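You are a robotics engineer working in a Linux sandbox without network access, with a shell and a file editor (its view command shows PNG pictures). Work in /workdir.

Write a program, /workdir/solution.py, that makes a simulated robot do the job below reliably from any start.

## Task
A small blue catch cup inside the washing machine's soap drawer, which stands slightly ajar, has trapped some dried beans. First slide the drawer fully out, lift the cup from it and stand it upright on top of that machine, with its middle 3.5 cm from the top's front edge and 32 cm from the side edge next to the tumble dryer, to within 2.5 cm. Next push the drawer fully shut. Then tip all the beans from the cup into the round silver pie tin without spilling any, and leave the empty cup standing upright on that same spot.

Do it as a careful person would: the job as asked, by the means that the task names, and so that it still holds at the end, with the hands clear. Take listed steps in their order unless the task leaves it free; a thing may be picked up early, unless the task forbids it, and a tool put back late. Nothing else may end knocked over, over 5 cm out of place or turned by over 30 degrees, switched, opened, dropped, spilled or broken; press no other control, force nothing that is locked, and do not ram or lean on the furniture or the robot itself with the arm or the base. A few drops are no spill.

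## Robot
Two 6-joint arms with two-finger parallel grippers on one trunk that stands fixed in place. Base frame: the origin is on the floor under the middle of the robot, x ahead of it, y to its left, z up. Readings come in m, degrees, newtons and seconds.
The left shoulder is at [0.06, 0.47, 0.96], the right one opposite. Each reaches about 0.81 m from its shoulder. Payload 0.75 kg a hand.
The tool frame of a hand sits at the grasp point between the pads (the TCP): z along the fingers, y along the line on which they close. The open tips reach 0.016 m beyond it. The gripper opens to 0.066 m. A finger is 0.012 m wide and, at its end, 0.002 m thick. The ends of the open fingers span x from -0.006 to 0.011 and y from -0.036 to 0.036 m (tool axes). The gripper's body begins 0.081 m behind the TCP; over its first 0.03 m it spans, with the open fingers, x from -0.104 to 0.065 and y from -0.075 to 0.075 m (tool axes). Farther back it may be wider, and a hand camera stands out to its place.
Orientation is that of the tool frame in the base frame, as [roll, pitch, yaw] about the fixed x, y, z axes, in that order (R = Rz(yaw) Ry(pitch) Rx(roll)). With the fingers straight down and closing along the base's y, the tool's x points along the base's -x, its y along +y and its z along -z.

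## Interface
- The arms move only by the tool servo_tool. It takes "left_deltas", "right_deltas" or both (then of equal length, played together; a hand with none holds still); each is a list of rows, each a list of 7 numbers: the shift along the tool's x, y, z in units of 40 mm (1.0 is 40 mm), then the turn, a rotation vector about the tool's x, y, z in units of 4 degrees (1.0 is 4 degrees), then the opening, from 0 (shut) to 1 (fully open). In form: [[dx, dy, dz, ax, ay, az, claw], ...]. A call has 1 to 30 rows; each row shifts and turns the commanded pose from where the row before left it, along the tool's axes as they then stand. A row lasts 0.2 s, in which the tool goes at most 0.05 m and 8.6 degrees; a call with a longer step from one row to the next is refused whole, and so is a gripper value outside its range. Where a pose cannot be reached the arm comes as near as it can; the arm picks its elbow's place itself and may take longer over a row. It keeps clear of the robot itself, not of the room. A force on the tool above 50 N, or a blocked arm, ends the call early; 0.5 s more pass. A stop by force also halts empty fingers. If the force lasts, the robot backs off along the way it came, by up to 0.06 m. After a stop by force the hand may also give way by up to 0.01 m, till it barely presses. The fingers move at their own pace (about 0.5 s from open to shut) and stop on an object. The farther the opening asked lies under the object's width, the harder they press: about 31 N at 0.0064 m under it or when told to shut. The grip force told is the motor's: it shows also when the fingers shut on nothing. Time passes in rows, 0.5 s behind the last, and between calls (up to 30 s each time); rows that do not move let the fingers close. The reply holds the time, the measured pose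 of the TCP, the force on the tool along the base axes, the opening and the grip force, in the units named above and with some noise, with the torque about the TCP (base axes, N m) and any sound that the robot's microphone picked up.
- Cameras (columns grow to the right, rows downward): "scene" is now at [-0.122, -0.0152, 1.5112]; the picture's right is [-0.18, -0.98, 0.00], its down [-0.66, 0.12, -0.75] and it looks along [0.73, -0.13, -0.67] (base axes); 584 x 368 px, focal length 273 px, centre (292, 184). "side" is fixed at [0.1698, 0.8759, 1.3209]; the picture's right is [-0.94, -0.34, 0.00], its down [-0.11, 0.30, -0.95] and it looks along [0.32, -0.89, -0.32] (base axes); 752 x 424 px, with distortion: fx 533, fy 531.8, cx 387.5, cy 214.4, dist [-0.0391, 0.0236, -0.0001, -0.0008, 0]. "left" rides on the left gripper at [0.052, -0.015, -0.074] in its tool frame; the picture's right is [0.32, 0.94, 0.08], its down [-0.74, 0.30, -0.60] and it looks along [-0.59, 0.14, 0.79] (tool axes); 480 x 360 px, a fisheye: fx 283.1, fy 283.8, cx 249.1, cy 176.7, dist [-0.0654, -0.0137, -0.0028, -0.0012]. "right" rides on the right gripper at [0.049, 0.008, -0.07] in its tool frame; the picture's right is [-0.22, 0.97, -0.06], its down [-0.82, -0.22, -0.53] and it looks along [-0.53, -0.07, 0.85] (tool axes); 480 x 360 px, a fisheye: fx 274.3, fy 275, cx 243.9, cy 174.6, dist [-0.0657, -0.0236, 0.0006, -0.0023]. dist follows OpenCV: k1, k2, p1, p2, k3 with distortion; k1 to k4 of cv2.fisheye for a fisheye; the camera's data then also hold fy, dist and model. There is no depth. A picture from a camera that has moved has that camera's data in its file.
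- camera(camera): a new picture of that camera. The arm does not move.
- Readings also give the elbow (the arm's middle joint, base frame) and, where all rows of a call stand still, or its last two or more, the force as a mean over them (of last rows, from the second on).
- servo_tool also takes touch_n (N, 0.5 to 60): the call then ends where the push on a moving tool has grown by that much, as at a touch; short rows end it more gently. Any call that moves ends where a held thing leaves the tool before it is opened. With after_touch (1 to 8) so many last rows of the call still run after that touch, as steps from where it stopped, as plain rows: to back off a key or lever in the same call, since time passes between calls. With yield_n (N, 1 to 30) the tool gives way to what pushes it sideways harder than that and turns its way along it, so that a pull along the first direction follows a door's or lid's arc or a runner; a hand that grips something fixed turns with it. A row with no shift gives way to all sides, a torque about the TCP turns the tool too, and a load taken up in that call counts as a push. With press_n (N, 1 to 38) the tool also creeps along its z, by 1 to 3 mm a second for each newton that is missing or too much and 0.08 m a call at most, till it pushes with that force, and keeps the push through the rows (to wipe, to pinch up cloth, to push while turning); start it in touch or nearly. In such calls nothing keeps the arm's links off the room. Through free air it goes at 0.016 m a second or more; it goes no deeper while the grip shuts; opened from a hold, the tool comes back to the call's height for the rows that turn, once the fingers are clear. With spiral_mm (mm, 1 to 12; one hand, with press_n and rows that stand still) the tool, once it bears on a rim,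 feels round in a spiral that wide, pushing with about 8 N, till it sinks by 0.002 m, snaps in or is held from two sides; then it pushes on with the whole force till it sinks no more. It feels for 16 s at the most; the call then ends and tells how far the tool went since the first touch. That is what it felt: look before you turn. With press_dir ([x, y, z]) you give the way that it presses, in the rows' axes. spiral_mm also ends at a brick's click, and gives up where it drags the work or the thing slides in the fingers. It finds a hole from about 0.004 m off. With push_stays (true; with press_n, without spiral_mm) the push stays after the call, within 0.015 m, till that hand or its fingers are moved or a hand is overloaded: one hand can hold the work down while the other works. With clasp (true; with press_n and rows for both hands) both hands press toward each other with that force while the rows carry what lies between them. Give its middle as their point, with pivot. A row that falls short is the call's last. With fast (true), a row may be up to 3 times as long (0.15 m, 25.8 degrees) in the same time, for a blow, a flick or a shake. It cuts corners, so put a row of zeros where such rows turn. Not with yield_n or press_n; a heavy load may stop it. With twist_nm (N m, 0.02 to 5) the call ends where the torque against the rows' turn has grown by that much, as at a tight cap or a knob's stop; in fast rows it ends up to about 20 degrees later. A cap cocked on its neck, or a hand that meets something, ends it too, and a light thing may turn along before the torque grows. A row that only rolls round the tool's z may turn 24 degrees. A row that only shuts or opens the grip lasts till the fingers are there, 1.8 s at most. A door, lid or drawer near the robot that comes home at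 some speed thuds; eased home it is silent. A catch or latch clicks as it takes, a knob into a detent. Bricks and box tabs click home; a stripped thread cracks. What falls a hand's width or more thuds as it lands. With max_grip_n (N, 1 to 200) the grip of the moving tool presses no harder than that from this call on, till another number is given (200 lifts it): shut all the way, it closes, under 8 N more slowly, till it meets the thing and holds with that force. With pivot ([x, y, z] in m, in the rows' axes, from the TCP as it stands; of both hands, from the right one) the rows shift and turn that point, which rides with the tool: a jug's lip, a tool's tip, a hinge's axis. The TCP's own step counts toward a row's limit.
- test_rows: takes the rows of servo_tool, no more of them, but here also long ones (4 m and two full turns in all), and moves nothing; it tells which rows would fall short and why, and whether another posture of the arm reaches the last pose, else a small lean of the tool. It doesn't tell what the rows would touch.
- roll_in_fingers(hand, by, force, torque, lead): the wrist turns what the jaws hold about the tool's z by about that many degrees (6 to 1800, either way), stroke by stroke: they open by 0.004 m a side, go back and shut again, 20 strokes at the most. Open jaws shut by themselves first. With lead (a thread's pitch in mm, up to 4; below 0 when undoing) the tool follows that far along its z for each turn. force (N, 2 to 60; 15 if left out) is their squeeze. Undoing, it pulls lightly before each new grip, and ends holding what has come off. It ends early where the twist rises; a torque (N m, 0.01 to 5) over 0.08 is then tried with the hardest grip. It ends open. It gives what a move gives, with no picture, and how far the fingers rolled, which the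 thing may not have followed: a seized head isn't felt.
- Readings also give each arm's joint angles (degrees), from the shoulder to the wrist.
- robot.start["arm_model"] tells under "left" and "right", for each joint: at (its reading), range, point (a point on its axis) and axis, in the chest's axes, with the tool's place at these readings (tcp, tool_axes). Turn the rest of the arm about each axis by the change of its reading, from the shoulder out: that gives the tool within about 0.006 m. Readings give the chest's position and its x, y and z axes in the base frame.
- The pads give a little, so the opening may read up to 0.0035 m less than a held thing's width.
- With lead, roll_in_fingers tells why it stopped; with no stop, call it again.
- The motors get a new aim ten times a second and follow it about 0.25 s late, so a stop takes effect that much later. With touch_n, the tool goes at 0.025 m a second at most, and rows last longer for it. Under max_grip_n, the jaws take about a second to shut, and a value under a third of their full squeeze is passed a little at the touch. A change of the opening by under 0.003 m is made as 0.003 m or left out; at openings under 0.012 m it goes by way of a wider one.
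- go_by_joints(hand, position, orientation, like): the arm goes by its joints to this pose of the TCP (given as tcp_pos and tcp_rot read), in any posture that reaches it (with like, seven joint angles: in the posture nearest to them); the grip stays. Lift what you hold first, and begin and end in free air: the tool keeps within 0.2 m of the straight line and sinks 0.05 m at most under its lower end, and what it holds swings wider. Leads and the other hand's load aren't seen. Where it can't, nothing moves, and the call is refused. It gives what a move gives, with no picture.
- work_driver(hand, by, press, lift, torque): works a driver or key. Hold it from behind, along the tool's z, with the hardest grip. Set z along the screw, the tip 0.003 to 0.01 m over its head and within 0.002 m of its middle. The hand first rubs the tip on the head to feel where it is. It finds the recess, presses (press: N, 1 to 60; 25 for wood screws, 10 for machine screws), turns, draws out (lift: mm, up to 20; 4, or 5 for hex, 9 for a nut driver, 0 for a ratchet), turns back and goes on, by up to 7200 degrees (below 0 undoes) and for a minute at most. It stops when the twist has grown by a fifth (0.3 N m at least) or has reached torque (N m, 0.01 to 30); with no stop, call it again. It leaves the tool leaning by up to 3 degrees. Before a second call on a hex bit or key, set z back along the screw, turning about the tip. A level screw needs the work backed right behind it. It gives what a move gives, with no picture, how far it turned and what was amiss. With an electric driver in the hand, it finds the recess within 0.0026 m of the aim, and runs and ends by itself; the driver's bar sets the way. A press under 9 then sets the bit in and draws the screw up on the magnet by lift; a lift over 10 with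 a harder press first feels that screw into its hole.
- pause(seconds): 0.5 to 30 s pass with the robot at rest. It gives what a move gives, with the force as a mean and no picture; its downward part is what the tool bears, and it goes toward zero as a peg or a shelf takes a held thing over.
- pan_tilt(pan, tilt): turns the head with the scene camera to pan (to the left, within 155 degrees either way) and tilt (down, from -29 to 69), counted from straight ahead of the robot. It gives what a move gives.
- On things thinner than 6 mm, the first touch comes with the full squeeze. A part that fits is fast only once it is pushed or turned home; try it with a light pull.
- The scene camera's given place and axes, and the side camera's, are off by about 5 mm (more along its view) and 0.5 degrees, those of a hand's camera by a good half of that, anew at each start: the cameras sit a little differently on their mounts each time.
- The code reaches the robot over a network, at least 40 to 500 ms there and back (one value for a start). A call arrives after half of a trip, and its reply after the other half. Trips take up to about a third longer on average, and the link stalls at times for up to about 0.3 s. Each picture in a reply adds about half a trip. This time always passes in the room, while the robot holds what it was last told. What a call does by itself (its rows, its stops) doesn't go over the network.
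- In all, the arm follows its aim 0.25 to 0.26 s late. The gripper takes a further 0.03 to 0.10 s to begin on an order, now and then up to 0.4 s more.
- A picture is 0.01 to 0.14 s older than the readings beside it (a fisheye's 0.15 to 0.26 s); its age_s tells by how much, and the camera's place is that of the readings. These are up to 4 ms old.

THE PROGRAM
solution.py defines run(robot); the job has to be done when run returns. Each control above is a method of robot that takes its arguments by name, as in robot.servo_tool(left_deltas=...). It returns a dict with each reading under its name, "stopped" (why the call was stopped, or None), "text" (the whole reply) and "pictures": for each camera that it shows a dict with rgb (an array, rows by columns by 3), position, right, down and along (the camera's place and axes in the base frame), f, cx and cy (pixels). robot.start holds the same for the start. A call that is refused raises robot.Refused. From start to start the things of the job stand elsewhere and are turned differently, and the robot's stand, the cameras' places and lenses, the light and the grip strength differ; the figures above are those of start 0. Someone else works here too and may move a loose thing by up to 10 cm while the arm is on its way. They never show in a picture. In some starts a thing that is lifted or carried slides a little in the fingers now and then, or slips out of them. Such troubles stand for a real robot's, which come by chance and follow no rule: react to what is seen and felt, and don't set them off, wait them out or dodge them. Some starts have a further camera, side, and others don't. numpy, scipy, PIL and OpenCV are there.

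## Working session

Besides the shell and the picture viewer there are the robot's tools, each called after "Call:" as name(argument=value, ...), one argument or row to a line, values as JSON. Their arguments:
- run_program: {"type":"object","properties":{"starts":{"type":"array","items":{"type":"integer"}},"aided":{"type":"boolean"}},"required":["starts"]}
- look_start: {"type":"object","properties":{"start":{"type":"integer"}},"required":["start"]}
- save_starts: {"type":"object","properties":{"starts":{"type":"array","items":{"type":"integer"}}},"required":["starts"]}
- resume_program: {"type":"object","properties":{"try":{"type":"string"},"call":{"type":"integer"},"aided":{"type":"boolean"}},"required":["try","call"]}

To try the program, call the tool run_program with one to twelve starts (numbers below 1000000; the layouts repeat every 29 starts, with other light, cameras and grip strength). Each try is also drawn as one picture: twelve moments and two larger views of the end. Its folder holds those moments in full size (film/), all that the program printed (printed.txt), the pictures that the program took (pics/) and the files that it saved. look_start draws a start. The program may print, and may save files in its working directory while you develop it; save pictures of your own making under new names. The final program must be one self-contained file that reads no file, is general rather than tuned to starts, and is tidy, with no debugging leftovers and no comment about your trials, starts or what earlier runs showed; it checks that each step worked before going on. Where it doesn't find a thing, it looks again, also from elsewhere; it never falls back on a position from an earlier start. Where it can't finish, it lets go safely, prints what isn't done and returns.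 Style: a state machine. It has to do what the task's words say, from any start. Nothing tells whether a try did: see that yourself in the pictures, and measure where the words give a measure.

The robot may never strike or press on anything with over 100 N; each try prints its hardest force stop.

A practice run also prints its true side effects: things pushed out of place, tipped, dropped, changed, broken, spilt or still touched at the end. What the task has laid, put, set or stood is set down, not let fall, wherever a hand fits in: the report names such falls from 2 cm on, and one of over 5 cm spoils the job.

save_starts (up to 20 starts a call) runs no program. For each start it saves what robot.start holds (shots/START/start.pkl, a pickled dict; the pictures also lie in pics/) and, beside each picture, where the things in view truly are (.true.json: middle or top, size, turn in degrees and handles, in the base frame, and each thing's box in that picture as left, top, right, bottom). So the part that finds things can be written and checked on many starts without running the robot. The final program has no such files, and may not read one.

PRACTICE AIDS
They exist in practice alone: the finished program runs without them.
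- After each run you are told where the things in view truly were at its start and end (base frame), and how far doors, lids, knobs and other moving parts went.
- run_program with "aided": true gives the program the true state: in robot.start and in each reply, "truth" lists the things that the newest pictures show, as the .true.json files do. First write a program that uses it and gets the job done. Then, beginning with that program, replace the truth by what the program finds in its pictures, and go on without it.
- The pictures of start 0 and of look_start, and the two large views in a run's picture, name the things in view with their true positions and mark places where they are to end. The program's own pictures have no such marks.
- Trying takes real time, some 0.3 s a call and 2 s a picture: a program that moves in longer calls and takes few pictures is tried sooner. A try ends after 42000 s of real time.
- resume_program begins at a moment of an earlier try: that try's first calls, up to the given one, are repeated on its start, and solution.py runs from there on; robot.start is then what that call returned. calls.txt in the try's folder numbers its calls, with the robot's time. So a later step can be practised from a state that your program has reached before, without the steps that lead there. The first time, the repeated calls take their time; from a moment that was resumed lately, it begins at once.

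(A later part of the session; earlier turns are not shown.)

Call:
run_program(
  starts=[19,21,22,23,24,25,1016,1017,1025,1041,1042,1043],
  aided=true,
)

```text
start 19: the program ran to its end; ended at 235 s after 165 calls; force stops 0; side effects: pie tin was pushed out of place; picture: runs/018_start19/film.png
truly, at the start (base frame, m): washing machine soap drawer middle [0.506, 0.007, 0.789], slid to 0.0409 (shut 0.0, open 0.205); humidity cup middle [0.528, 0.052, 0.786], turned -179.0 degrees; washing machine top top [0.754, -0.177, 0.872], turned -89.0 degrees; pie tin middle [0.585, -0.004, 0.891], turned -95.0 degrees; washing machine program dial middle [0.458, -0.179, 0.796], turned to -0.0 degrees (shut 0.0, open 315.0); tumble dryer start button middle [0.436, 0.209, 0.78], slid to -0.0 (shut 0.0, open 0.002)
truly, at the end (base frame, m): washing machine soap drawer middle [0.547, 0.008, 0.789], slid to -0.0 (shut 0.0, open 0.205); humidity cup middle [0.498, -0.197, 0.91], turned 127.0 degrees; washing machine top top [0.754, -0.177, 0.872], turned -89.0 degrees; pie tin middle [0.518, -0.158, 0.891], turned -114.0 degrees; tumble dryer program dial middle [0.421, 0.475, 0.796], turned to -0.0 degrees (shut 0.0, open 315.0); washing machine start button middle [0.473, -0.445, 0.78], slid to -0.0 (shut 0.0, open 0.002); tumble dryer power button middle [0.433, 0.316, 0.78], slid to -0.0 (shut 0.0, open 0.002); washing machine power button middle [0.47, -0.337, 0.78], slid to -0.0 (shut 0.0, open 0.002)
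truly, parts that move: washing machine soap drawer slides from 0 (shut) to 205 (open) mm: 40.9 at the start, -0 to 204.5 on the way, -0 at the end; washing machine program dial turns from 0 (shut) to 315 (open) degrees: -0 at the start, -0 to -0 on the way, -0 at the end; tumble dryer start button slides from 0 (shut) to 2 (open) mm: -0 at the start, -0 to -0 on the way, -0 at the end; tumble dryer program dial turns from 0 (shut) to 315 (open) degrees: -0 at the start, -0 to -0 on the way, -0 at the end; tumble dryer power button slides from 0 (shut) to 2 (open) mm: -0 at the start, -0 to -0 on the way, -0 at the end; washing machine start button slides from 0 (shut) to 2 (open) mm: -0 at the start, -0 to -0 on the way, -0 at the end; washing machine power button slides from 0 (shut) to 2 (open) mm: -0 at the start, -0 to -0 on the way, -0 at the end; washing machine door turns from 0 (shut) to 130 (open) degrees: 0 at the start, 0 to 0 on the way, 0 at the end
The job is done.

start 21: the program ran to its end; ended at 221 s after 136 calls; force stops 0; side effects: none; picture: runs/018_start21/film.png
truly, at the start (base frame, m): washing machine soap drawer middle [0.495, -0.047, 0.788], slid to 0.0407 (shut 0.0, open 0.203); humidity cup middle [0.521, -0.003, 0.785], turned 177.0 degrees; washing machine top top [0.725, -0.25, 0.87], turned -93.0 degrees; pie tin middle [0.56, -0.07, 0.889], turned -107.0 degrees; tumble dryer program dial middle [0.45, 0.424, 0.795], turned to -0.0 degrees (shut 0.0, open 315.0); washing machine program dial middle [0.432, -0.227, 0.795], turned to -0.0 degrees (shut 0.0, open 315.0)
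truly, at the end (base frame, m): washing machine soap drawer middle [0.535, -0.049, 0.788], slid to -0.0 (shut 0.0, open 0.203); humidity cup middle [0.481, -0.245, 0.896], turned 117.0 degrees; washing machine top top [0.725, -0.25, 0.87], turned -93.0 degrees; pie tin middle [0.627, -0.088, 0.889], turned -107.0 degrees; baking box middle [0.535, -0.476, 0.934], turned 73.0 degrees; tumble dryer program dial middle [0.45, 0.424, 0.795], turned to -0.0 degrees (shut 0.0, open 315.0); washing machine start button middle [0.424, -0.491, 0.779], slid to -0.0 (shut 0.0, open 0.002); washing machine power button middle [0.43, -0.385, 0.779], slid to -0.0 (shut 0.0, open 0.002); preserving jar middle [0.668, -0.374, 0.957], turned 39.0 degrees
truly, parts that move: washing machine soap drawer slides from 0 (shut) to 203 (open) mm: 40.7 at the start, -0 to 203.4 on the way, -0 at the end; tumble dryer program dial turns from 0 (shut) to 315 (open) degrees: -0 at the start, -0 to -0 on the way, -0 at the end; washing machine program dial turns from 0 (shut) to 315 (open) degrees: -0 at the start, -0 to -0 on the way, -0 at the end; washing machine power button slides from 0 (shut) to 2 (open) mm: -0 at the start, -0 to -0 on the way, -0 at the end; tumble dryer start button slides from 0 (shut) to 2 (open) mm: -0 at the start, -0 to -0 on the way, -0 at the end; tumble dryer power button slides from 0 (shut) to 2 (open) mm: -0 at the start, -0 to -0 on the way, -0 at the end; washing machine start button slides from 0 (shut) to 2 (open) mm: -0 at the start, -0 to -0 on the way, -0 at the end; washing machine door turns from 0 (shut) to 130 (open) degrees: 0 at the start, 0 to 0 on the way, 0 at the end
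The job is done.

start 22: the program ran to its end; ended at 237 s after 157 calls; force stops 0; side effects: none; picture: runs/018_start22/film.png
truly, at the start (base frame, m): washing machine soap drawer middle [0.479, 0.094, 0.778], slid to 0.04 (shut 0.0, open 0.2); humidity cup middle [0.502, 0.137, 0.774], turned 180.0 degrees; washing machine top top [0.715, -0.094, 0.858], turned -90.0 degrees; pie tin middle [0.568, 0.097, 0.877], turned -109.0 degrees; washing machine program dial middle [0.426, -0.087, 0.785], turned to -0.0 degrees (shut 0.0, open 315.0); tumble dryer start button middle [0.417, 0.294, 0.769], slid to -0.0 (shut 0.0, open 0.002); washing machine power button middle [0.432, -0.242, 0.769], slid to -0.0 (shut 0.0, open 0.002); tumble dryer power button middle [0.418, 0.399, 0.769], slid to -0.0 (shut 0.0, open 0.002)
truly, at the end (base frame, m): washing machine soap drawer middle [0.519, 0.093, 0.778], slid to -0.0 (shut 0.0, open 0.2); humidity cup middle [0.474, -0.11, 0.883], turned 149.0 degrees; washing machine top top [0.715, -0.094, 0.858], turned -90.0 degrees; pie tin middle [0.596, 0.021, 0.877], turned -108.0 degrees; tumble dryer program dial middle [0.411, 0.554, 0.785], turned to -0.0 degrees (shut 0.0, open 315.0); tumble dryer power button middle [0.418, 0.399, 0.769], slid to -0.0 (shut 0.0, open 0.002); washing machine start button middle [0.432, -0.347, 0.769], slid to -0.0 (shut 0.0, open 0.002); tumble dryer start button middle [0.417, 0.294, 0.769], slid to -0.0 (shut 0.0, open 0.002)
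truly, parts that move: washing machine soap drawer slides from 0 (shut) to 200 (open) mm: 40 at the start, -0 to 200 on the way, -0 at the end; washing machine program dial turns from 0 (shut) to 315 (open) degrees: -0 at the start, -0 to -0 on the way, -0 at the end; tumble dryer start button slides from 0 (shut) to 2 (open) mm: -0 at the start, -0 to -0 on the way, -0 at the end; washing machine power button slides from 0 (shut) to 2 (open) mm: -0 at the start, -0 to -0 on the way, -0 at the end; tumble dryer power button slides from 0 (shut) to 2 (open) mm: -0 at the start, -0 to -0 on the way, -0 at the end; tumble dryer program dial turns from 0 (shut) to 315 (open) degrees: -0 at the start, -0 to -0 on the way, -0 at the end; washing machine start button slides from 0 (shut) to 2 (open) mm: -0 at the start, -0 to -0 on the way, -0 at the end; washing machine door turns from 0 (shut) to 130 (open) degrees: 0 at the start, 0 to 0 on the way, 0 at the end
The job is done.

start 23: the program ran to its end; ended at 205 s after 136 calls; force stops 0; side effects: none; picture: runs/018_start23/film.png
truly, at the start (base frame, m): washing machine soap drawer middle [0.522, -0.07, 0.766], slid to 0.04 (shut 0.0, open 0.2); humidity cup middle [0.549, -0.029, 0.763], turned 175.0 degrees; washing machine top top [0.743, -0.276, 0.847], turned -95.0 degrees; pie tin middle [0.671, -0.116, 0.866], turned 180.0 degrees; washing machine program dial middle [0.456, -0.246, 0.773], turned to -0.0 degrees (shut 0.0, open 315.0); tumble dryer power button middle [0.485, 0.238, 0.757], slid to -0.0 (shut 0.0, open 0.002)
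truly, at the end (base frame, m): washing machine soap drawer middle [0.562, -0.074, 0.766], slid to -0.0 (shut 0.0, open 0.2); humidity cup middle [0.504, -0.277, 0.872], turned 115.0 degrees; washing machine top top [0.743, -0.276, 0.847], turned -95.0 degrees; pie tin middle [0.671, -0.116, 0.866], turned 180.0 degrees; washing machine start button middle [0.441, -0.506, 0.757], slid to -0.0 (shut 0.0, open 0.002); washing machine power button middle [0.45, -0.401, 0.757], slid to -0.0 (shut 0.0, open 0.002); tumble dryer program dial middle [0.49, 0.393, 0.773], turned to -0.0 degrees (shut 0.0, open 315.0)
truly, parts that move: washing machine soap drawer slides from 0 (shut) to 200 (open) mm: 40 at the start, -0 to 200 on the way, -0 at the end; washing machine program dial turns from 0 (shut) to 315 (open) degrees: -0 at the start, -0 to -0 on the way, -0 at the end; tumble dryer power button slides from 0 (shut) to 2 (open) mm: -0 at the start, -0 to -0 on the way, -0 at the end; tumble dryer program dial turns from 0 (shut) to 315 (open) degrees: -0 at the start, -0 to -0 on the way, -0 at the end; washing machine start button slides from 0 (shut) to 2 (open) mm: -0 at the start, -0 to -0 on the way, -0 at the end; washing machine power button slides from 0 (shut) to 2 (open) mm: -0 at the start, -0 to -0 on the way, -0 at the end; tumble dryer start button slides from 0 (shut) to 2 (open) mm: -0 at the start, -0 to -0 on the way, -0 at the end; washing machine door turns from 0 (shut) to 130 (open) degrees: 0 at the start, 0 to 0 on the way, 0 at the end
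The job is done.

start 24: the program ran to its end; ended at 213 s after 132 calls; force stops 0; side effects: none; picture: runs/018_start24/film.png
truly, at the start (base frame, m): washing machine soap drawer middle [0.495, 0.008, 0.777], slid to 0.04 (shut 0.0, open 0.2); humidity cup middle [0.521, 0.051, 0.773], turned 177.0 degrees; washing machine top top [0.722, -0.191, 0.857], turned -93.0 degrees; pie tin middle [0.569, -0.012, 0.876], turned 112.0 degrees; washing machine program dial middle [0.433, -0.169, 0.784], turned to -0.0 degrees (shut 0.0, open 315.0); preserving jar middle [0.522, -0.428, 0.904], turned 116.0 degrees; washing machine power button middle [0.432, -0.324, 0.768], slid to -0.0 (shut 0.0, open 0.002); tumble dryer start button middle [0.443, 0.211, 0.768], slid to -0.0 (shut 0.0, open 0.002); preserving jar middle [0.664, -0.33, 0.919], turned 74.0 degrees
truly, at the end (base frame, m): washing machine soap drawer middle [0.535, 0.006, 0.777], slid to -0.0 (shut 0.0, open 0.2); humidity cup middle [0.475, -0.194, 0.882], turned 123.0 degrees; washing machine top top [0.722, -0.191, 0.857], turned -93.0 degrees; pie tin middle [0.631, -0.07, 0.876], turned 111.0 degrees; preserving jar middle [0.522, -0.428, 0.904], turned 116.0 degrees; tumble dryer program dial middle [0.451, 0.471, 0.784], turned to -0.0 degrees (shut 0.0, open 315.0); washing machine power button middle [0.432, -0.324, 0.768], slid to -0.0 (shut 0.0, open 0.002); tumble dryer power button middle [0.45, 0.316, 0.768], slid to -0.0 (shut 0.0, open 0.002)
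truly, parts that move: washing machine soap drawer slides from 0 (shut) to 200 (open) mm: 40 at the start, -0 to 200 on the way, -0 at the end; washing machine program dial turns from 0 (shut) to 315 (open) degrees: -0 at the start, -0 to -0 on the way, -0 at the end; washing machine power button slides from 0 (shut) to 2 (open) mm: -0 at the start, -0 to -0 on the way, -0 at the end; tumble dryer start button slides from 0 (shut) to 2 (open) mm: -0 at the start, -0 to -0 on the way, -0 at the end; tumble dryer program dial turns from 0 (shut) to 315 (open) degrees: -0 at the start, -0 to -0 on the way, -0 at the end; tumble dryer power button slides from 0 (shut) to 2 (open) mm: -0 at the start, -0 to -0 on the way, -0 at the end; washing machine start button slides from 0 (shut) to 2 (open) mm: -0 at the start, -0 to -0 on the way, -0 at the end; washing machine door turns from 0 (shut) to 130 (open) degrees: 0 at the start, 0 to 0 on the way, 0 at the end
The job is done.

start 25: the program ran to its end; ended at 238 s after 166 calls; force stops 0; side effects: none; picture: runs/018_start25/film.png
truly, at the start (base frame, m): washing machine soap drawer middle [0.51, 0.016, 0.776], slid to 0.04 (shut 0.0, open 0.2); humidity cup middle [0.537, 0.058, 0.773], turned 175.0 degrees; washing machine top top [0.73, -0.19, 0.857], turned -95.0 degrees; pie tin middle [0.578, 0.032, 0.876], turned 93.0 degrees; washing machine program dial middle [0.443, -0.159, 0.783], turned to -0.0 degrees (shut 0.0, open 315.0); tumble dryer start button middle [0.465, 0.221, 0.767], slid to -0.0 (shut 0.0, open 0.002)
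truly, at the end (base frame, m): washing machine soap drawer middle [0.55, 0.013, 0.776], slid to -0.0 (shut 0.0, open 0.2); humidity cup middle [0.498, -0.189, 0.882], turned 139.0 degrees; washing machine top top [0.73, -0.19, 0.857], turned -95.0 degrees; pie tin middle [0.578, 0.032, 0.876], turned 93.0 degrees; washing machine start button middle [0.427, -0.418, 0.767], slid to -0.0 (shut 0.0, open 0.002); tumble dryer program dial middle [0.48, 0.481, 0.783], turned to -0.0 degrees (shut 0.0, open 315.0); washing machine power button middle [0.437, -0.314, 0.767], slid to -0.0 (shut 0.0, open 0.002)
truly, parts that move: washing machine soap drawer slides from 0 (shut) to 200 (open) mm: 40 at the start, -0 to 200 on the way, -0 at the end; washing machine program dial turns from 0 (shut) to 315 (open) degrees: -0 at the start, -0 to -0 on the way, -0 at the end; tumble dryer start button slides from 0 (shut) to 2 (open) mm: -0 at the start, -0 to -0 on the way, -0 at the end; tumble dryer program dial turns from 0 (shut) to 315 (open) degrees: -0 at the start, -0 to -0 on the way, -0 at the end; washing machine start button slides from 0 (shut) to 2 (open) mm: -0 at the start, -0 to -0 on the way, -0 at the end; washing machine power button slides from 0 (shut) to 2 (open) mm: -0 at the start, -0 to -0 on the way, -0 at the end; tumble dryer power button slides from 0 (shut) to 2 (open) mm: -0 at the start, -0 to -0 on the way, -0 at the end; washing machine door turns from 0 (shut) to 130 (open) degrees: 0 at the start, 0 to 0 on the way, 0 at the end
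The job is done.

start 1016: the program ran to its end; ended at 342 s after 208 calls; force stops 0; side effects: none; picture: runs/018_start1016/film.png
truly, at the start (base frame, m): washing machine soap drawer middle [0.529, 0.142, 0.782], slid to 0.0409 (shut 0.0, open 0.204); humidity cup middle [0.555, 0.185, 0.779], turned 176.0 degrees; washing machine top top [0.758, -0.064, 0.864], turned -94.0 degrees; pie tin middle [0.684, 0.144, 0.883], turned 163.0 degrees; tumble dryer start button middle [0.478, 0.349, 0.773], slid to -0.0 (shut 0.0, open 0.002); washing machine start button middle [0.454, -0.304, 0.773], slid to -0.0 (shut 0.0, open 0.002)
truly, at the end (base frame, m): washing machine soap drawer middle [0.569, 0.139, 0.782], slid to -0.0 (shut 0.0, open 0.204); humidity cup middle [0.511, -0.062, 0.89], turned 148.0 degrees; washing machine top top [0.758, -0.064, 0.864], turned -94.0 degrees; pie tin middle [0.688, 0.137, 0.883], turned 167.0 degrees; tumble dryer program dial middle [0.487, 0.615, 0.789], turned to -0.0 degrees (shut 0.0, open 315.0); tumble dryer start button middle [0.478, 0.349, 0.773], slid to -0.0 (shut 0.0, open 0.002)
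truly, parts that move: washing machine soap drawer slides from 0 (shut) to 204 (open) mm: 40.9 at the start, -0 to 204.4 on the way, -0 at the end; tumble dryer start button slides from 0 (shut) to 2 (open) mm: -0 at the start, -0 to -0 on the way, -0 at the end; washing machine start button slides from 0 (shut) to 2 (open) mm: -0 at the start, -0 to -0 on the way, -0 at the end; tumble dryer program dial turns from 0 (shut) to 315 (open) degrees: -0 at the start, -0 to -0 on the way, -0 at the end; washing machine program dial turns from 0 (shut) to 315 (open) degrees: -0 at the start, -0 to -0 on the way, -0 at the end; washing machine power button slides from 0 (shut) to 2 (open) mm: -0 at the start, -0 to -0 on the way, -0 at the end; washing machine door turns from 0 (shut) to 130 (open) degrees: 0 at the start, 0 to 0 on the way, 0 at the end
check_empty: the cup is not where it was
The job is done.

start 1017: the program ran to its end; ended at 232 s after 161 calls; force stops 0; side effects: none; picture: runs/018_start1017/film.png
truly, at the start (base frame, m): washing machine soap drawer middle [0.5, 0.198, 0.778], slid to 0.0408 (shut 0.0, open 0.204); humidity cup middle [0.524, 0.242, 0.775], turned 179.0 degrees; washing machine top top [0.741, 0.006, 0.86], turned -91.0 degrees; pie tin middle [0.695, 0.17, 0.879], turned -161.0 degrees; wash room light switch middle [0.331, -0.788, 1.24], turned to 50.0 degrees (shut 0.0, open 50.0)
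truly, at the end (base frame, m): washing machine soap drawer middle [0.541, 0.197, 0.778], slid to -0.0 (shut 0.0, open 0.204); humidity cup middle [0.492, -0.008, 0.886], turned -126.0 degrees; washing machine top top [0.741, 0.006, 0.86], turned -91.0 degrees; pie tin middle [0.695, 0.17, 0.879], turned -161.0 degrees; wash room light switch middle [0.331, -0.788, 1.24], turned to 50.0 degrees (shut 0.0, open 50.0); tumble dryer power button middle [0.438, 0.508, 0.769], slid to -0.0 (shut 0.0, open 0.002); tumble dryer program dial middle [0.431, 0.666, 0.785], turned to -0.0 degrees (shut 0.0, open 315.0)
truly, parts that move: washing machine soap drawer slides from 0 (shut) to 204 (open) mm: 40.8 at the start, -0 to 203.8 on the way, -0 at the end; wash room light switch turns from 0 (shut) to 50 (open) degrees: 50 at the start, 50 to 50 on the way, 50 at the end; tumble dryer power button slides from 0 (shut) to 2 (open) mm: -0 at the start, -0 to -0 on the way, -0 at the end; tumble dryer program dial turns from 0 (shut) to 315 (open) degrees: -0 at the start, -0 to -0 on the way, -0 at the end; washing machine program dial turns from 0 (shut) to 315 (open) degrees: -0 at the start, -0 to -0 on the way, -0 at the end; washing machine power button slides from 0 (shut) to 2 (open) mm: -0 at the start, -0 to -0 on the way, -0 at the end; tumble dryer start button slides from 0 (shut) to 2 (open) mm: -0 at the start, -0 to -0 on the way, -0 at the end; washing machine door turns from 0 (shut) to 130 (open) degrees: 0 at the start, 0 to 0 on the way, 0 at the end
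The job is done.

start 1025: the program ran to its end; ended at 196 s after 134 calls; force stops 0; side effects: none; picture: runs/018_start1025/film.png
truly, at the start (base frame, m): washing machine soap drawer middle [0.496, -0.05, 0.748], slid to 0.0391 (shut 0.0, open 0.195); humidity cup middle [0.523, -0.009, 0.744], turned 175.0 degrees; washing machine top top [0.711, -0.252, 0.826], turned -95.0 degrees; pie tin middle [0.643, -0.073, 0.845], turned -95.0 degrees; washing machine program dial middle [0.43, -0.221, 0.755], turned to -0.0 degrees (shut 0.0, open 315.0); tumble dryer start button middle [0.453, 0.15, 0.739], slid to -0.0 (shut 0.0, open 0.002); washing machine power button middle [0.423, -0.372, 0.739], slid to -0.0 (shut 0.0, open 0.002); tumble dryer power button middle [0.463, 0.252, 0.739], slid to -0.0 (shut 0.0, open 0.002)
truly, at the end (base frame, m): washing machine soap drawer middle [0.535, -0.053, 0.748], slid to -0.0 (shut 0.0, open 0.195); humidity cup middle [0.472, -0.25, 0.851], turned 114.0 degrees; washing machine top top [0.711, -0.252, 0.826], turned -95.0 degrees; pie tin middle [0.643, -0.073, 0.845], turned -95.0 degrees; tumble dryer program dial middle [0.47, 0.404, 0.755], turned to -0.0 degrees (shut 0.0, open 315.0); washing machine power button middle [0.423, -0.372, 0.739], slid to -0.0 (shut 0.0, open 0.002)
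truly, parts that move: washing machine soap drawer slides from 0 (shut) to 195 (open) mm: 39.1 at the start, -0 to 195.5 on the way, -0 at the end; washing machine program dial turns from 0 (shut) to 315 (open) degrees: -0 at the start, -0 to -0 on the way, -0 at the end; tumble dryer start button slides from 0 (shut) to 2 (open) mm: -0 at the start, -0 to -0 on the way, -0 at the end; washing machine power button slides from 0 (shut) to 2 (open) mm: -0 at the start, -0 to -0 on the way, -0 at the end; tumble dryer power button slides from 0 (shut) to 2 (open) mm: -0 at the start, -0 to -0 on the way, -0 at the end; tumble dryer program dial turns from 0 (shut) to 315 (open) degrees: -0 at the start, -0 to -0 on the way, -0 at the end; washing machine start button slides from 0 (shut) to 2 (open) mm: -0 at the start, -0 to -0 on the way, -0 at the end; washing machine door turns from 0 (shut) to 130 (open) degrees: 0 at the start, 0 to 0 on the way, 0 at the end
The job is done.

start 1041: the program ran to its end; ended at 305 s after 163 calls; force stops 0; side effects: none; picture: runs/018_start1041/film.png
truly, at the start (base frame, m): washing machine soap drawer middle [0.495, -0.069, 0.746], slid to 0.0392 (shut 0.0, open 0.196); humidity cup middle [0.523, -0.029, 0.742], turned 173.0 degrees; washing machine top top [0.706, -0.277, 0.825], turned -97.0 degrees; pie tin middle [0.646, -0.121, 0.843], turned 174.0 degrees; washing machine program dial middle [0.425, -0.239, 0.753], turned to -0.0 degrees (shut 0.0, open 315.0); tumble dryer start button middle [0.456, 0.132, 0.737], slid to -0.0 (shut 0.0, open 0.002); preserving jar middle [0.55, -0.465, 0.908], turned 73.0 degrees; washing machine power button middle [0.415, -0.391, 0.737], slid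 to -0.0 (shut 0.0, open 0.002); tumble dryer power button middle [0.468, 0.234, 0.737], slid to -0.0 (shut 0.0, open 0.002)
truly, at the end (base frame, m): washing machine soap drawer middle [0.534, -0.074, 0.746], slid to -0.0 (shut 0.0, open 0.196); humidity cup middle [0.471, -0.272, 0.849], turned 120.0 degrees; washing machine top top [0.706, -0.277, 0.825], turned -97.0 degrees; pie tin middle [0.646, -0.121, 0.843], turned 174.0 degrees; preserving jar middle [0.55, -0.465, 0.908], turned 73.0 degrees
truly, parts that move: washing machine soap drawer slides from 0 (shut) to 196 (open) mm: 39.2 at the start, -0 to 195.9 on the way, -0 at the end; washing machine program dial turns from 0 (shut) to 315 (open) degrees: -0 at the start, -0 to -0 on the way, -0 at the end; tumble dryer start button slides from 0 (shut) to 2 (open) mm: -0 at the start, -0 to -0 on the way, -0 at the end; washing machine power button slides from 0 (shut) to 2 (open) mm: -0 at the start, -0 to -0 on the way, -0 at the end; tumble dryer power button slides from 0 (shut) to 2 (open) mm: -0 at the start, -0 to -0 on the way, -0 at the end; washing machine start button slides from 0 (shut) to 2 (open) mm: -0 at the start, -0 to -0 on the way, -0 at the end; tumble dryer program dial turns from 0 (shut) to 315 (open) degrees: -0 at the start, -0 to -0 on the way, -0 at the end; washing machine door turns from 0 (shut) to 130 (open) degrees: 0 at the start, 0 to 0 on the way, 0 at the end
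check_empty: the cup is not where it was
The job is done.

start 1042: the program ran to its end; ended at 323 s after 187 calls; force stops 1, the hardest at 50 N; side effects: none; picture: runs/018_start1042/film.png
truly, at the start (base frame, m): washing machine soap drawer middle [0.587, -0.092, 0.775], slid to 0.04 (shut 0.0, open 0.2); humidity cup middle [0.634, -0.077, 0.771], turned 136.0 degrees; washing machine top top [0.627, -0.391, 0.855], turned -134.0 degrees; pie tin middle [0.698, -0.264, 0.874], turned 66.0 degrees; washing machine program dial middle [0.424, -0.185, 0.782], turned to -0.0 degrees (shut 0.0, open 315.0); washing machine power button middle [0.321, -0.301, 0.766], slid to -0.0 (shut 0.0, open 0.002); washing machine start button middle [0.247, -0.376, 0.766], slid to -0.0 (shut 0.0, open 0.002); can of soup middle [0.568, -0.448, 0.91], turned -100.0 degrees
truly, at the end (base frame, m): washing machine soap drawer middle [0.615, -0.12, 0.775], slid to 0.0 (shut 0.0, open 0.2); humidity cup middle [0.44, -0.239, 0.88], turned 144.0 degrees; washing machine top top [0.627, -0.391, 0.855], turned -134.0 degrees; pie tin middle [0.698, -0.264, 0.874], turned 66.0 degrees; can of soup middle [0.568, -0.448, 0.91], turned -100.0 degrees; washing machine power button middle [0.321, -0.301, 0.766], slid to -0.0 (shut 0.0, open 0.002)
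truly, parts that move: washing machine soap drawer slides from 0 (shut) to 200 (open) mm: 40 at the start, 0 to 200 on the way, 0 at the end; washing machine program dial turns from 0 (shut) to 315 (open) degrees: -0 at the start, -0 to -0 on the way, -0 at the end; washing machine power button slides from 0 (shut) to 2 (open) mm: -0 at the start, -0 to -0 on the way, -0 at the end; washing machine start button slides from 0 (shut) to 2 (open) mm: -0 at the start, -0 to -0 on the way, -0 at the end; tumble dryer start button slides from 0 (shut) to 2 (open) mm: -0 at the start, -0 to -0 on the way, -0 at the end; tumble dryer power button slides from 0 (shut) to 2 (open) mm: -0 at the start, -0 to -0 on the way, -0 at the end; tumble dryer program dial turns from 0 (shut) to 315 (open) degrees: -0 at the start, -0 to -0 on the way, -0 at the end; washing machine door turns from 0 (shut) to 130 (open) degrees: 0 at the start, 0 to 0 on the way, 0 at the end
place_cup: the left hand was held up on its way
The job is done.

start 1043: the program ran to its end; ended at 245 s after 162 calls; force stops 0; side effects: none; picture: runs/018_start1043/film.png
truly, at the start (base frame, m): washing machine soap drawer middle [0.512, 0.008, 0.776], slid to 0.04 (shut 0.0, open 0.2); humidity cup middle [0.539, 0.05, 0.773], turned 175.0 degrees; washing machine top top [0.732, -0.198, 0.856], turned -95.0 degrees; pie tin middle [0.6, 0.015, 0.875], turned -62.0 degrees; washing machine program dial middle [0.445, -0.167, 0.783], turned to -0.0 degrees (shut 0.0, open 315.0); tumble dryer start button middle [0.467, 0.212, 0.767], slid to -0.0 (shut 0.0, open 0.002)
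truly, at the end (base frame, m): washing machine soap drawer middle [0.552, 0.004, 0.776], slid to -0.0 (shut 0.0, open 0.2); humidity cup middle [0.489, -0.192, 0.882], turned 134.0 degrees; washing machine top top [0.732, -0.198, 0.856], turned -95.0 degrees; pie tin middle [0.6, 0.015, 0.875], turned -62.0 degrees; tumble dryer program dial middle [0.483, 0.472, 0.783], turned to -0.0 degrees (shut 0.0, open 315.0); washing machine power button middle [0.439, -0.322, 0.767], slid to -0.0 (shut 0.0, open 0.002)
truly, parts that move: washing machine soap drawer slides from 0 (shut) to 200 (open) mm: 40 at the start, -0 to 200 on the way, -0 at the end; washing machine program dial turns from 0 (shut) to 315 (open) degrees: -0 at the start, -0 to -0 on the way, -0 at the end; tumble dryer start button slides from 0 (shut) to 2 (open) mm: -0 at the start, -0 to -0 on the way, -0 at the end; tumble dryer program dial turns from 0 (shut) to 315 (open) degrees: -0 at the start, -0 to -0 on the way, -0 at the end; washing machine start button slides from 0 (shut) to 2 (open) mm: -0 at the start, -0 to -0 on the way, -0 at the end; washing machine power button slides from 0 (shut) to 2 (open) mm: -0 at the start, -0 to -0 on the way, -0 at the end; tumble dryer power button slides from 0 (shut) to 2 (open) mm: -0 at the start, -0 to -0 on the way, -0 at the end; washing machine door turns from 0 (shut) to 130 (open) degrees: 0 at the start, 0 to 0 on the way, 0 at the end
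The job is done.
```

```bash
cd /workdir && python events.py 018_start{19,21,22,24,1016,1041,1042}; cat trace.py
```

```text
018_start19 6:PINCH 27:CARRY 61:PUSH 75:POUR 91:slide(20,2,7) 119:tin(-9,-19,0) 120:tin(-27,-58,0) 121:tin(-27,-67,0) 122:tin(-1,-4,0) 126:cup(-4,-3,-1) 126:tin(-3,-4,-2) 139:CARRY
018_start21 6:PINCH 9:tin(67,-18,0) 27:CARRY 61:PUSH 74:POUR
018_start22 6:PINCH 9:tin(21,-56,0) 10:tin(7,-20,0) 27:CARRY 52:CARRY 82:PUSH 95:POUR
018_start24 6:PINCH 9:tin(62,-58,0) 27:CARRY 58:PUSH 72:POUR
018_start1016 6:PINCH 27:CARRY 51:CARRY 88:PUSH 104:POUR 145:tin(3,-4,0) 168:cup(18,28,0) 169:cup(15,23,0) 173:LET_GO 182:CARRY
018_start1041 6:PINCH 27:CARRY 61:PUSH 74:POUR 126:cup(46,-56,0) 131:LET_GO 140:CARRY
018_start1042 6:PINCH 19:[ stopped in row 3 (left hand): the force on the tool passed its limit a ] 27:CARRY 39:[ stopped in row 6 (left hand): the held thing left the tool; the comman ] 43:LET_GO 45:CARRY 72:CARRY 109:PUSH 124:POUR
from logs import *
import sys,os
np.set_printoptions(precision=0,suppress=True,linewidth=200)
run=sys.argv[1];L=pickle.load(open(f'runs/{run}/log.pkl','rb'));N=pickle.load(open(f'runs/{run}/notes.pkl','rb'))
if len(sys.argv)==2:
    print(run,' '.join(f"{n[0]}:{n[1].replace('look_','').replace('choose_','?')}" for n in N if n[1] not in('cup_from_hand','look_for_tin','look_for_cup'))[:500]);sys.exit()
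f=lambda v:' '.join('%d'%round(x) for x in v)
for i,(n,kw,r) in enumerate(L,1):
    if not int(sys.argv[2])<=i<=int(sys.argv[3]):continue
    s=kw.get('hand') or ('left' if 'left_deltas' in kw else 'right' if 'right_deltas' in kw else None)
    T={t['name']:t for t in r.get('truth') or []};c=T.get('humidity cup')
    if s:print(i,s[0],n[0]+str(len(kw.get(s+'_deltas',[])))+('P' if 'press_n' in kw else ''),'t%.0f'%r['t'],'p',f(np.array(r[s+'_tcp_pos'])*1000),'q',f(np.delete(r[s+'_joint angles'],2)*READING_SIGN[s]),'F',f(r[s+'_wrist_force']),'w%.0f'%(r[s+'_width']*1000),*(['cup',f(np.array(c['centre'])*1000),c['tilt']] if c else []),r['stopped'] or '',r.get('heard',''))
    for m in N:
        if m[0]==i and m[1] not in('take_cup','stand_cup'):print('   ',i,m[1],' '.join(m[2].split())[:60] if 'choose' in m[1] or 'drawer' in m[1] else f(m[4]*1000) if 'tin' in m[1] else f(m[3]*1000) if m[3] is not None else '')
```

View /workdir/runs/018_start19/film.png

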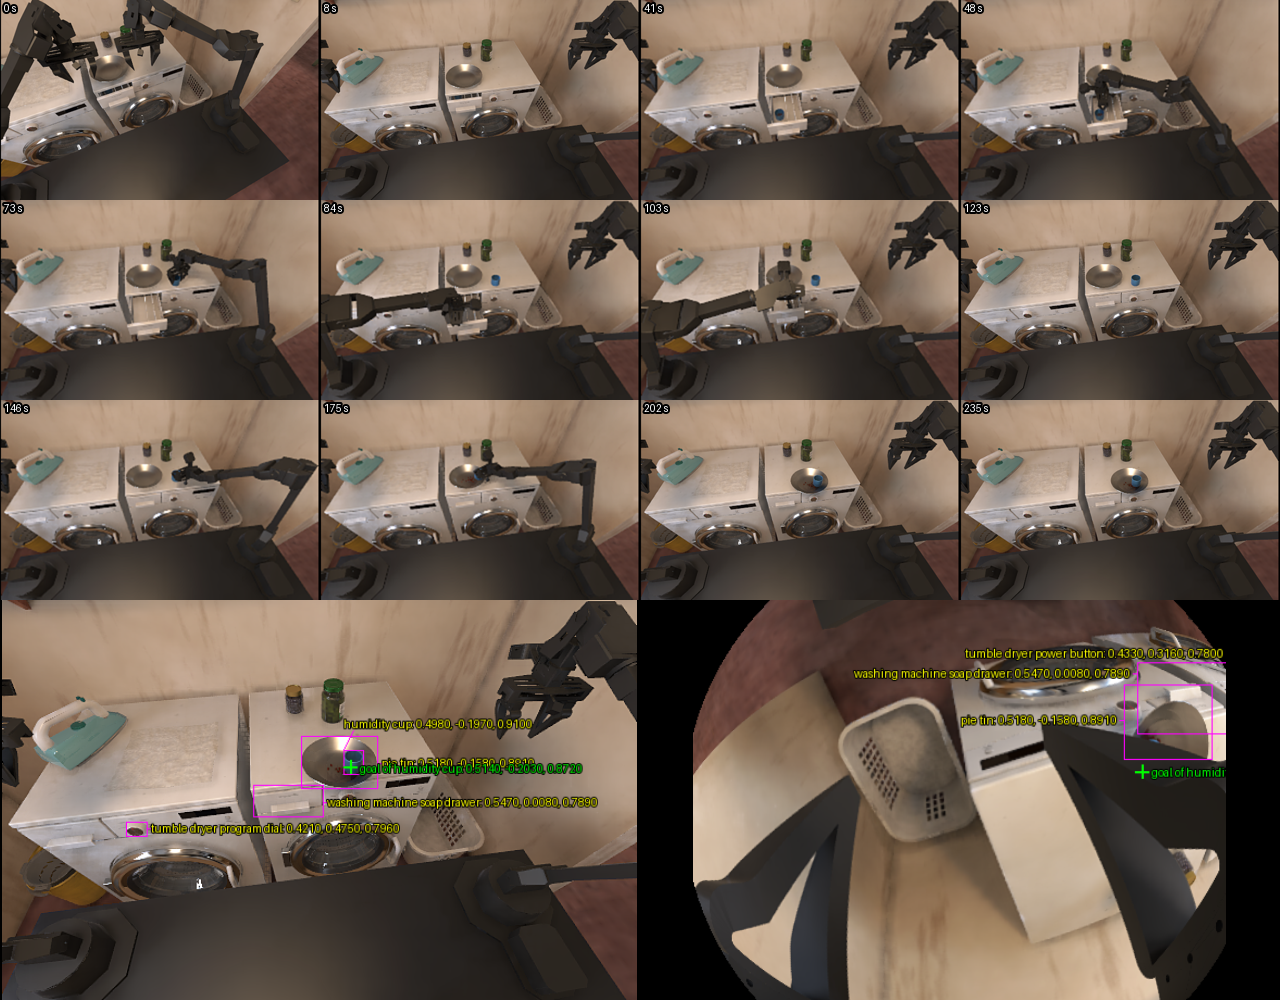

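```bash
cd /workdir && python trace.py 018_start19 74 128 | cut -c1-150; cat t_hold.py
```

```text
    74 look_for_cup 519 -203 869
    75 look_for_tin 586 -11 869
    75 choose_pour Grip(side='right', lean=65, drawer_axes=None)
76 r s3 t125 p 284 -470 1156 q 0 -22 94 0 110 0 F 11 -1 8 w66 cup 516 -197 897 0  
77 r g0 t128 p 430 -256 1038 q 30 -15 133 2 -2 -2 F 0 0 8 w66 cup 516 -197 897 0  
78 r g0 t129 p 430 -256 1002 q 30 -10 137 0 -11 0 F 2 0 8 w66 cup 516 -197 897 0  
79 r g0 t130 p 430 -254 925 q 30 3 142 1 -30 0 F 4 -1 8 w66 cup 516 -197 897 0  
    80 cup_from_hand 519 -203 869
81 r s9 t133 p 467 -214 918 q 32 11 131 0 -27 0 F -10 -8 2 w66 cup 516 -197 897 0  
    82 cup_from_hand 519 -203 869
83 r s6 t135 p 448 -219 931 q 33 6 134 1 -24 0 F 11 7 -9 w66 cup 516 -197 897 0  
84 r s5 t136 p 470 -211 927 q 32 10 130 0 -24 0 F -11 -6 5 w66 cup 516 -197 897 0  
    85 cup_from_hand 519 -203 869
86 r s5 t138 p 451 -220 932 q 33 6 134 1 -24 -1 F 12 6 -9 w66 cup 516 -197 897 0  
87 r s5 t140 p 474 -213 928 q 32 11 130 -1 -24 1 F -11 -5 4 w66 cup 516 -197 897 0  
    88 cup_from_hand 519 -203 869
89 r s8 t142 p 514 -189 907 q 32 20 120 -1 -24 1 F -11 -7 4 w66 cup 516 -197 897 0  
90 r s3 t144 p 515 -189 906 q 32 20 119 0 -24 0 F -10 -6 2 w53 cup 516 -197 898 3  
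91 r s6 t146 p 515 -190 966 q 32 12 117 0 -14 0 F 1 -1 -12 w53 cup 513 -197 937 3  
92 r g0 t147 p 529 -155 963 q 34 17 110 0 -11 0 F -11 -8 0 w53 cup 527 -162 934 3  
93 r g0 t148 p 562 -87 965 q 37 27 92 0 -5 0 F -14 -12 1 w53 cup 560 -95 936 2  
94 r g0 t149 p 592 -17 960 q 40 40 71 -4 5 4 F -16 -15 0 w53 cup 590 -25 931 2  
    95 look_for_tin 587 -11 869
96 r g0 t150 p 593 -15 960 q 40 40 71 0 4 -16 F -6 -4 1 w53 cup 596 -29 932 12  
97 r g0 t152 p 594 -16 959 q 40 40 71 -1 4 -29 F -2 -1 3 w53 cup 603 -35 934 26  
98 r g0 t152 p 594 -17 957 q 40 40 71 -6 4 -39 F 0 1 6 w53 cup 609 -40 936 39  
99 r g0 t153 p 594 -17 956 q 40 40 71 -4 4 -56 F -3 -1 4 w53 cup 615 -42 941 53  
100 r g0 t154 p 595 -17 956 q 40 40 71 -5 4 -70 F -2 0 5 w53 cup 619 -44 947 66  
101 r g0 t155 p 595 -17 956 q 40 40 71 -3 3 -86 F -4 -4 4 w53 cup 623 -42 954 78  
102 r g0 t156 p 595 -17 956 q 40 40 71 -4 3 -95 F 2 2 5 w53 cup 624 -41 959 87  
103 r g0 t157 p 594 -17 955 q 40 40 71 -4 3 -104 F 3 3 6 w53 cup 625 -39 962 94  
104 r g0 t158 p 594 -18 953 q 40 41 72 -2 3 -116 F 2 3 6 w53 cup 625 -37 965 102  
105 r g0 t159 p 595 -19 952 q 40 41 72 -6 3 -122 F -4 -3 2 w53 cup 625 -35 968 109  
106 r g0 t160 p 594 -19 952 q 40 41 72 -4 3 -134 F 1 2 6 w53 cup 624 -31 972 116  
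107 r g0 t161 p 594 -19 952 q 40 41 72 -4 3 -144 F 0 1 4 w53 cup 622 -27 975 122  
108 r g0 t162 p 594 -19 952 q 40 41 72 -3 3 -154 F 2 3 5 w53 cup 620 -23 977 127  
109 r g0 t163 p 591 -21 953 q 40 40 75 -2 -4 -164 F 18 15 -6 w53 cup 614 -23 982 133  
110 r g0 t164 p 588 -26 966 q 40 38 80 2 -12 -174 F 19 14 -6 w53 cup 607 -27 997 140  
111 r g0 t165 p 593 -18 949 q 40 41 72 3 3 -158 F -18 -13 1 w53 cup 620 -24 974 125  
112 r g0 t166 p 594 -18 949 q 40 41 71 2 3 -132 F -6 -6 3 w53 cup 625 -33 966 110  
113 r g0 t167 p 594 -18 949 q 40 41 71 1 3 -104 F 2 1 -8 w53 cup 624 -41 954 90  
114 r g0 t168 p 594 -18 949 q 40 41 71 0 4 -78 F 0 0 -10 w53 cup 619 -44 942 68  
115 r g0 t169 p 594 -18 950 q 40 41 71 0 4 -52 F 4 4 -8 w53 cup 611 -43 931 45  
116 r g0 t171 p 595 -19 954 q 40 40 71 -1 4 -25 F 2 3 -8 w53 cup 599 -38 928 20  
117 r g0 t172 p 595 -19 957 q 40 40 70 -2 5 2 F 1 -1 -9 w53 cup 590 -28 930 5  
118 r g0 t173 p 594 -19 956 q 40 40 70 -2 6 2 F -1 -1 -9 w53 cup 589 -29 929 6  
119 r g0 t174 p 558 -87 957 q 38 28 93 1 -5 -1 F 17 11 -5 w53 cup 553 -97 929 5  
120 r g0 t176 p 522 -153 963 q 34 16 111 0 -13 0 F 14 10 -4 w53 cup 518 -161 935 4  
121 r g0 t177 p 505 -185 929 q 33 16 120 0 -22 0 F 10 8 2 w53 cup 502 -194 907 5  
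122 r s6 t179 p 506 -187 921 q 32 18 121 0 -25 0 F 2 2 10 w52 cup 502 -197 907 5  
123 r s6P t181 p 505 -188 919 q 32 18 121 0 -25 0 F -1 0 9 w52 cup 501 -198 907 5  
124 r s6P t182 p 506 -189 919 q 32 18 121 0 -25 0 F 0 0 11 w52 cup 501 -199 907 5  
125 r s3 t184 p 505 -189 914 q 32 18 122 0 -25 0 F 3 1 7 w66 cup 501 -203 910 2  
126 r g0 t184 p 500 -193 919 q 32 17 123 0 -25 0 F 12 7 -9 w66 cup 497 -206 909 1  
127 r g0 t185 p 480 -206 936 q 32 11 128 0 -24 0 F 11 6 -9 w66 cup 497 -206 909 1  
128 r g0 t186 p 458 -219 954 q 32 4 132 0 -23 0 F 12 6 -7 w66 cup 497 -206 909 1  
from logs import *
import sys
np.set_printoptions(precision=0,suppress=True,linewidth=200)
for run in sys.argv[1:]:
  L=pickle.load(open(f'runs/{run}/log.pkl','rb'));last=None;out=[];prev=None
  for i,(n,kw,r) in enumerate(L):
    if 'left_tcp_pos' in r:last=r
    T={t['name']:t for t in r.get('truth') or []}
    if 'humidity cup' in T:
      c=np.array(T['humidity cup']['centre'])
      for s in SHOULDER:
        a=arm_of(s,last);d=a.pose.axes.T@(c-a.pose.position)*1000
        if np.linalg.norm(d)<40 and .04<a.width<.062:
            if prev is None or np.linalg.norm(d-prev)>2 or 'press_n' in kw: out.append(f"{i+1}{s[0]}{'P' if 'press_n' in kw else ''} {d} z{c[2]:.3f} t{T['humidity cup']['tilt']} w{a.width*1000:.0f}");prev=d
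  print(run,'; '.join(out))
```

```bash
cd /workdir && python trace.py 018_start1042 27 62 | cut -c1-260
```

```text
    27 look_for_tin 701 -265 850
    27 choose_carry (Grip(side='left', lean=0, drawer_axes=array([[ 7.01135692e-
28 l s3 t50 p 284 470 1156 q 0 -22 94 0 110 0 F 5 -2 2 w66 cup 520 35 771 0  
29 l g0 t52 p 498 78 1003 q -42 38 44 -1 80 92 F -18 18 -7 w66 cup 520 35 771 0  
30 l s8 t55 p 510 61 873 q -42 45 57 -1 60 93 F 3 -3 5 w66 cup 520 35 771 0  
    31 cup_from_hand 525 34 741
32 l s7 t58 p 509 46 825 q -43 51 56 -1 56 93 F -16 15 2 w66 cup 520 35 771 0  
    33 cup_from_hand 525 34 741
34 l s6 t60 p 508 55 832 q -42 50 55 -1 59 94 F 1 -2 -9 w66 cup 520 35 771 0  
35 l s5 t62 p 514 43 830 q -43 52 52 -1 58 93 F -12 11 2 w66 cup 520 35 771 0  
    36 cup_from_hand 525 34 741
37 l s7 t65 p 519 36 788 q -43 58 49 -1 56 93 F -19 18 4 w66 cup 520 35 771 0  
38 l s3 t67 p 520 34 791 q -43 58 49 -1 56 93 F 6 -4 6 w59 cup 524 31 772 2  
39 l s15 t70 p 505 48 845 q -43 49 56 -1 58 93 F 0 -1 1 w22 cup 520 33 771 0 stopped in row 6 (left hand): the held thing left the tool; the commanded pose is now the measured one 
40 l s3 t72 p 505 48 845 q -43 49 56 -1 58 93 F -2 1 -1 w37 cup 520 33 771 0  
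41 l s10 t74 p 495 60 923 q -43 40 57 -1 65 93 F 10 -10 -5 w37 cup 520 33 771 0  
42 l s5 t76 p 482 73 1028 q -43 35 47 -1 80 93 F -3 2 -8 w37 cup 520 33 771 0  
43 l g0 t78 p 285 469 1156 q 0 -22 93 0 109 0 F 10 -1 6 w37 cup 520 33 771 0  
    43 let_go 525 34 741
    44 look_for_cup 527 32 741
    45 look_for_tin 701 -265 850
    45 choose_carry (Grip(side='left', lean=0, drawer_axes=array([[ 7.01135692e-
46 l s3 t82 p 284 470 1156 q 0 -22 94 0 109 0 F 10 -2 9 w66 cup 520 33 771 0  
47 l g0 t84 p 500 76 1003 q -42 40 43 -1 81 92 F -20 17 -7 w66 cup 520 33 771 0  
48 l s8 t86 p 514 60 874 q -42 46 56 -1 61 93 F 4 -3 6 w66 cup 520 33 771 0  
    49 cup_from_hand 527 32 741
50 l s7 t89 p 508 43 826 q -43 51 55 -1 56 93 F -18 17 2 w66 cup 520 33 771 0  
    51 cup_from_hand 527 32 741
52 l s6 t92 p 509 52 834 q -43 50 55 -1 59 94 F 18 -18 -5 w66 cup 520 33 771 0  
53 l s5 t94 p 511 42 828 q -43 52 54 -1 57 93 F -18 17 4 w66 cup 520 33 771 0  
    54 cup_from_hand 527 32 741
55 l s5 t96 p 510 52 836 q -42 51 54 -1 59 94 F 20 -19 -4 w66 cup 520 33 771 0  
56 l s5 t98 p 513 42 829 q -43 52 52 -1 58 93 F -18 16 2 w66 cup 520 33 771 0  
    57 cup_from_hand 527 32 741
58 l s7 t101 p 521 31 789 q -43 59 46 -1 57 93 F -19 19 5 w66 cup 522 30 771 0  
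59 l s3 t102 p 522 30 791 q -43 60 46 -1 57 93 F 0 1 4 w58 cup 525 27 772 1  
60 l s15 t106 p 489 64 933 q -43 39 57 -1 68 93 F 1 -2 -7 w54 cup 492 59 912 6  
61 l s24 t112 p 107 4 905 q -84 26 83 0 70 0 F 1 -4 7 w53 cup 111 2 883 4  
62 l s6 t114 p 107 2 886 q -84 27 85 0 68 0 F -1 -3 5 w53 cup 111 1 863 4  
```

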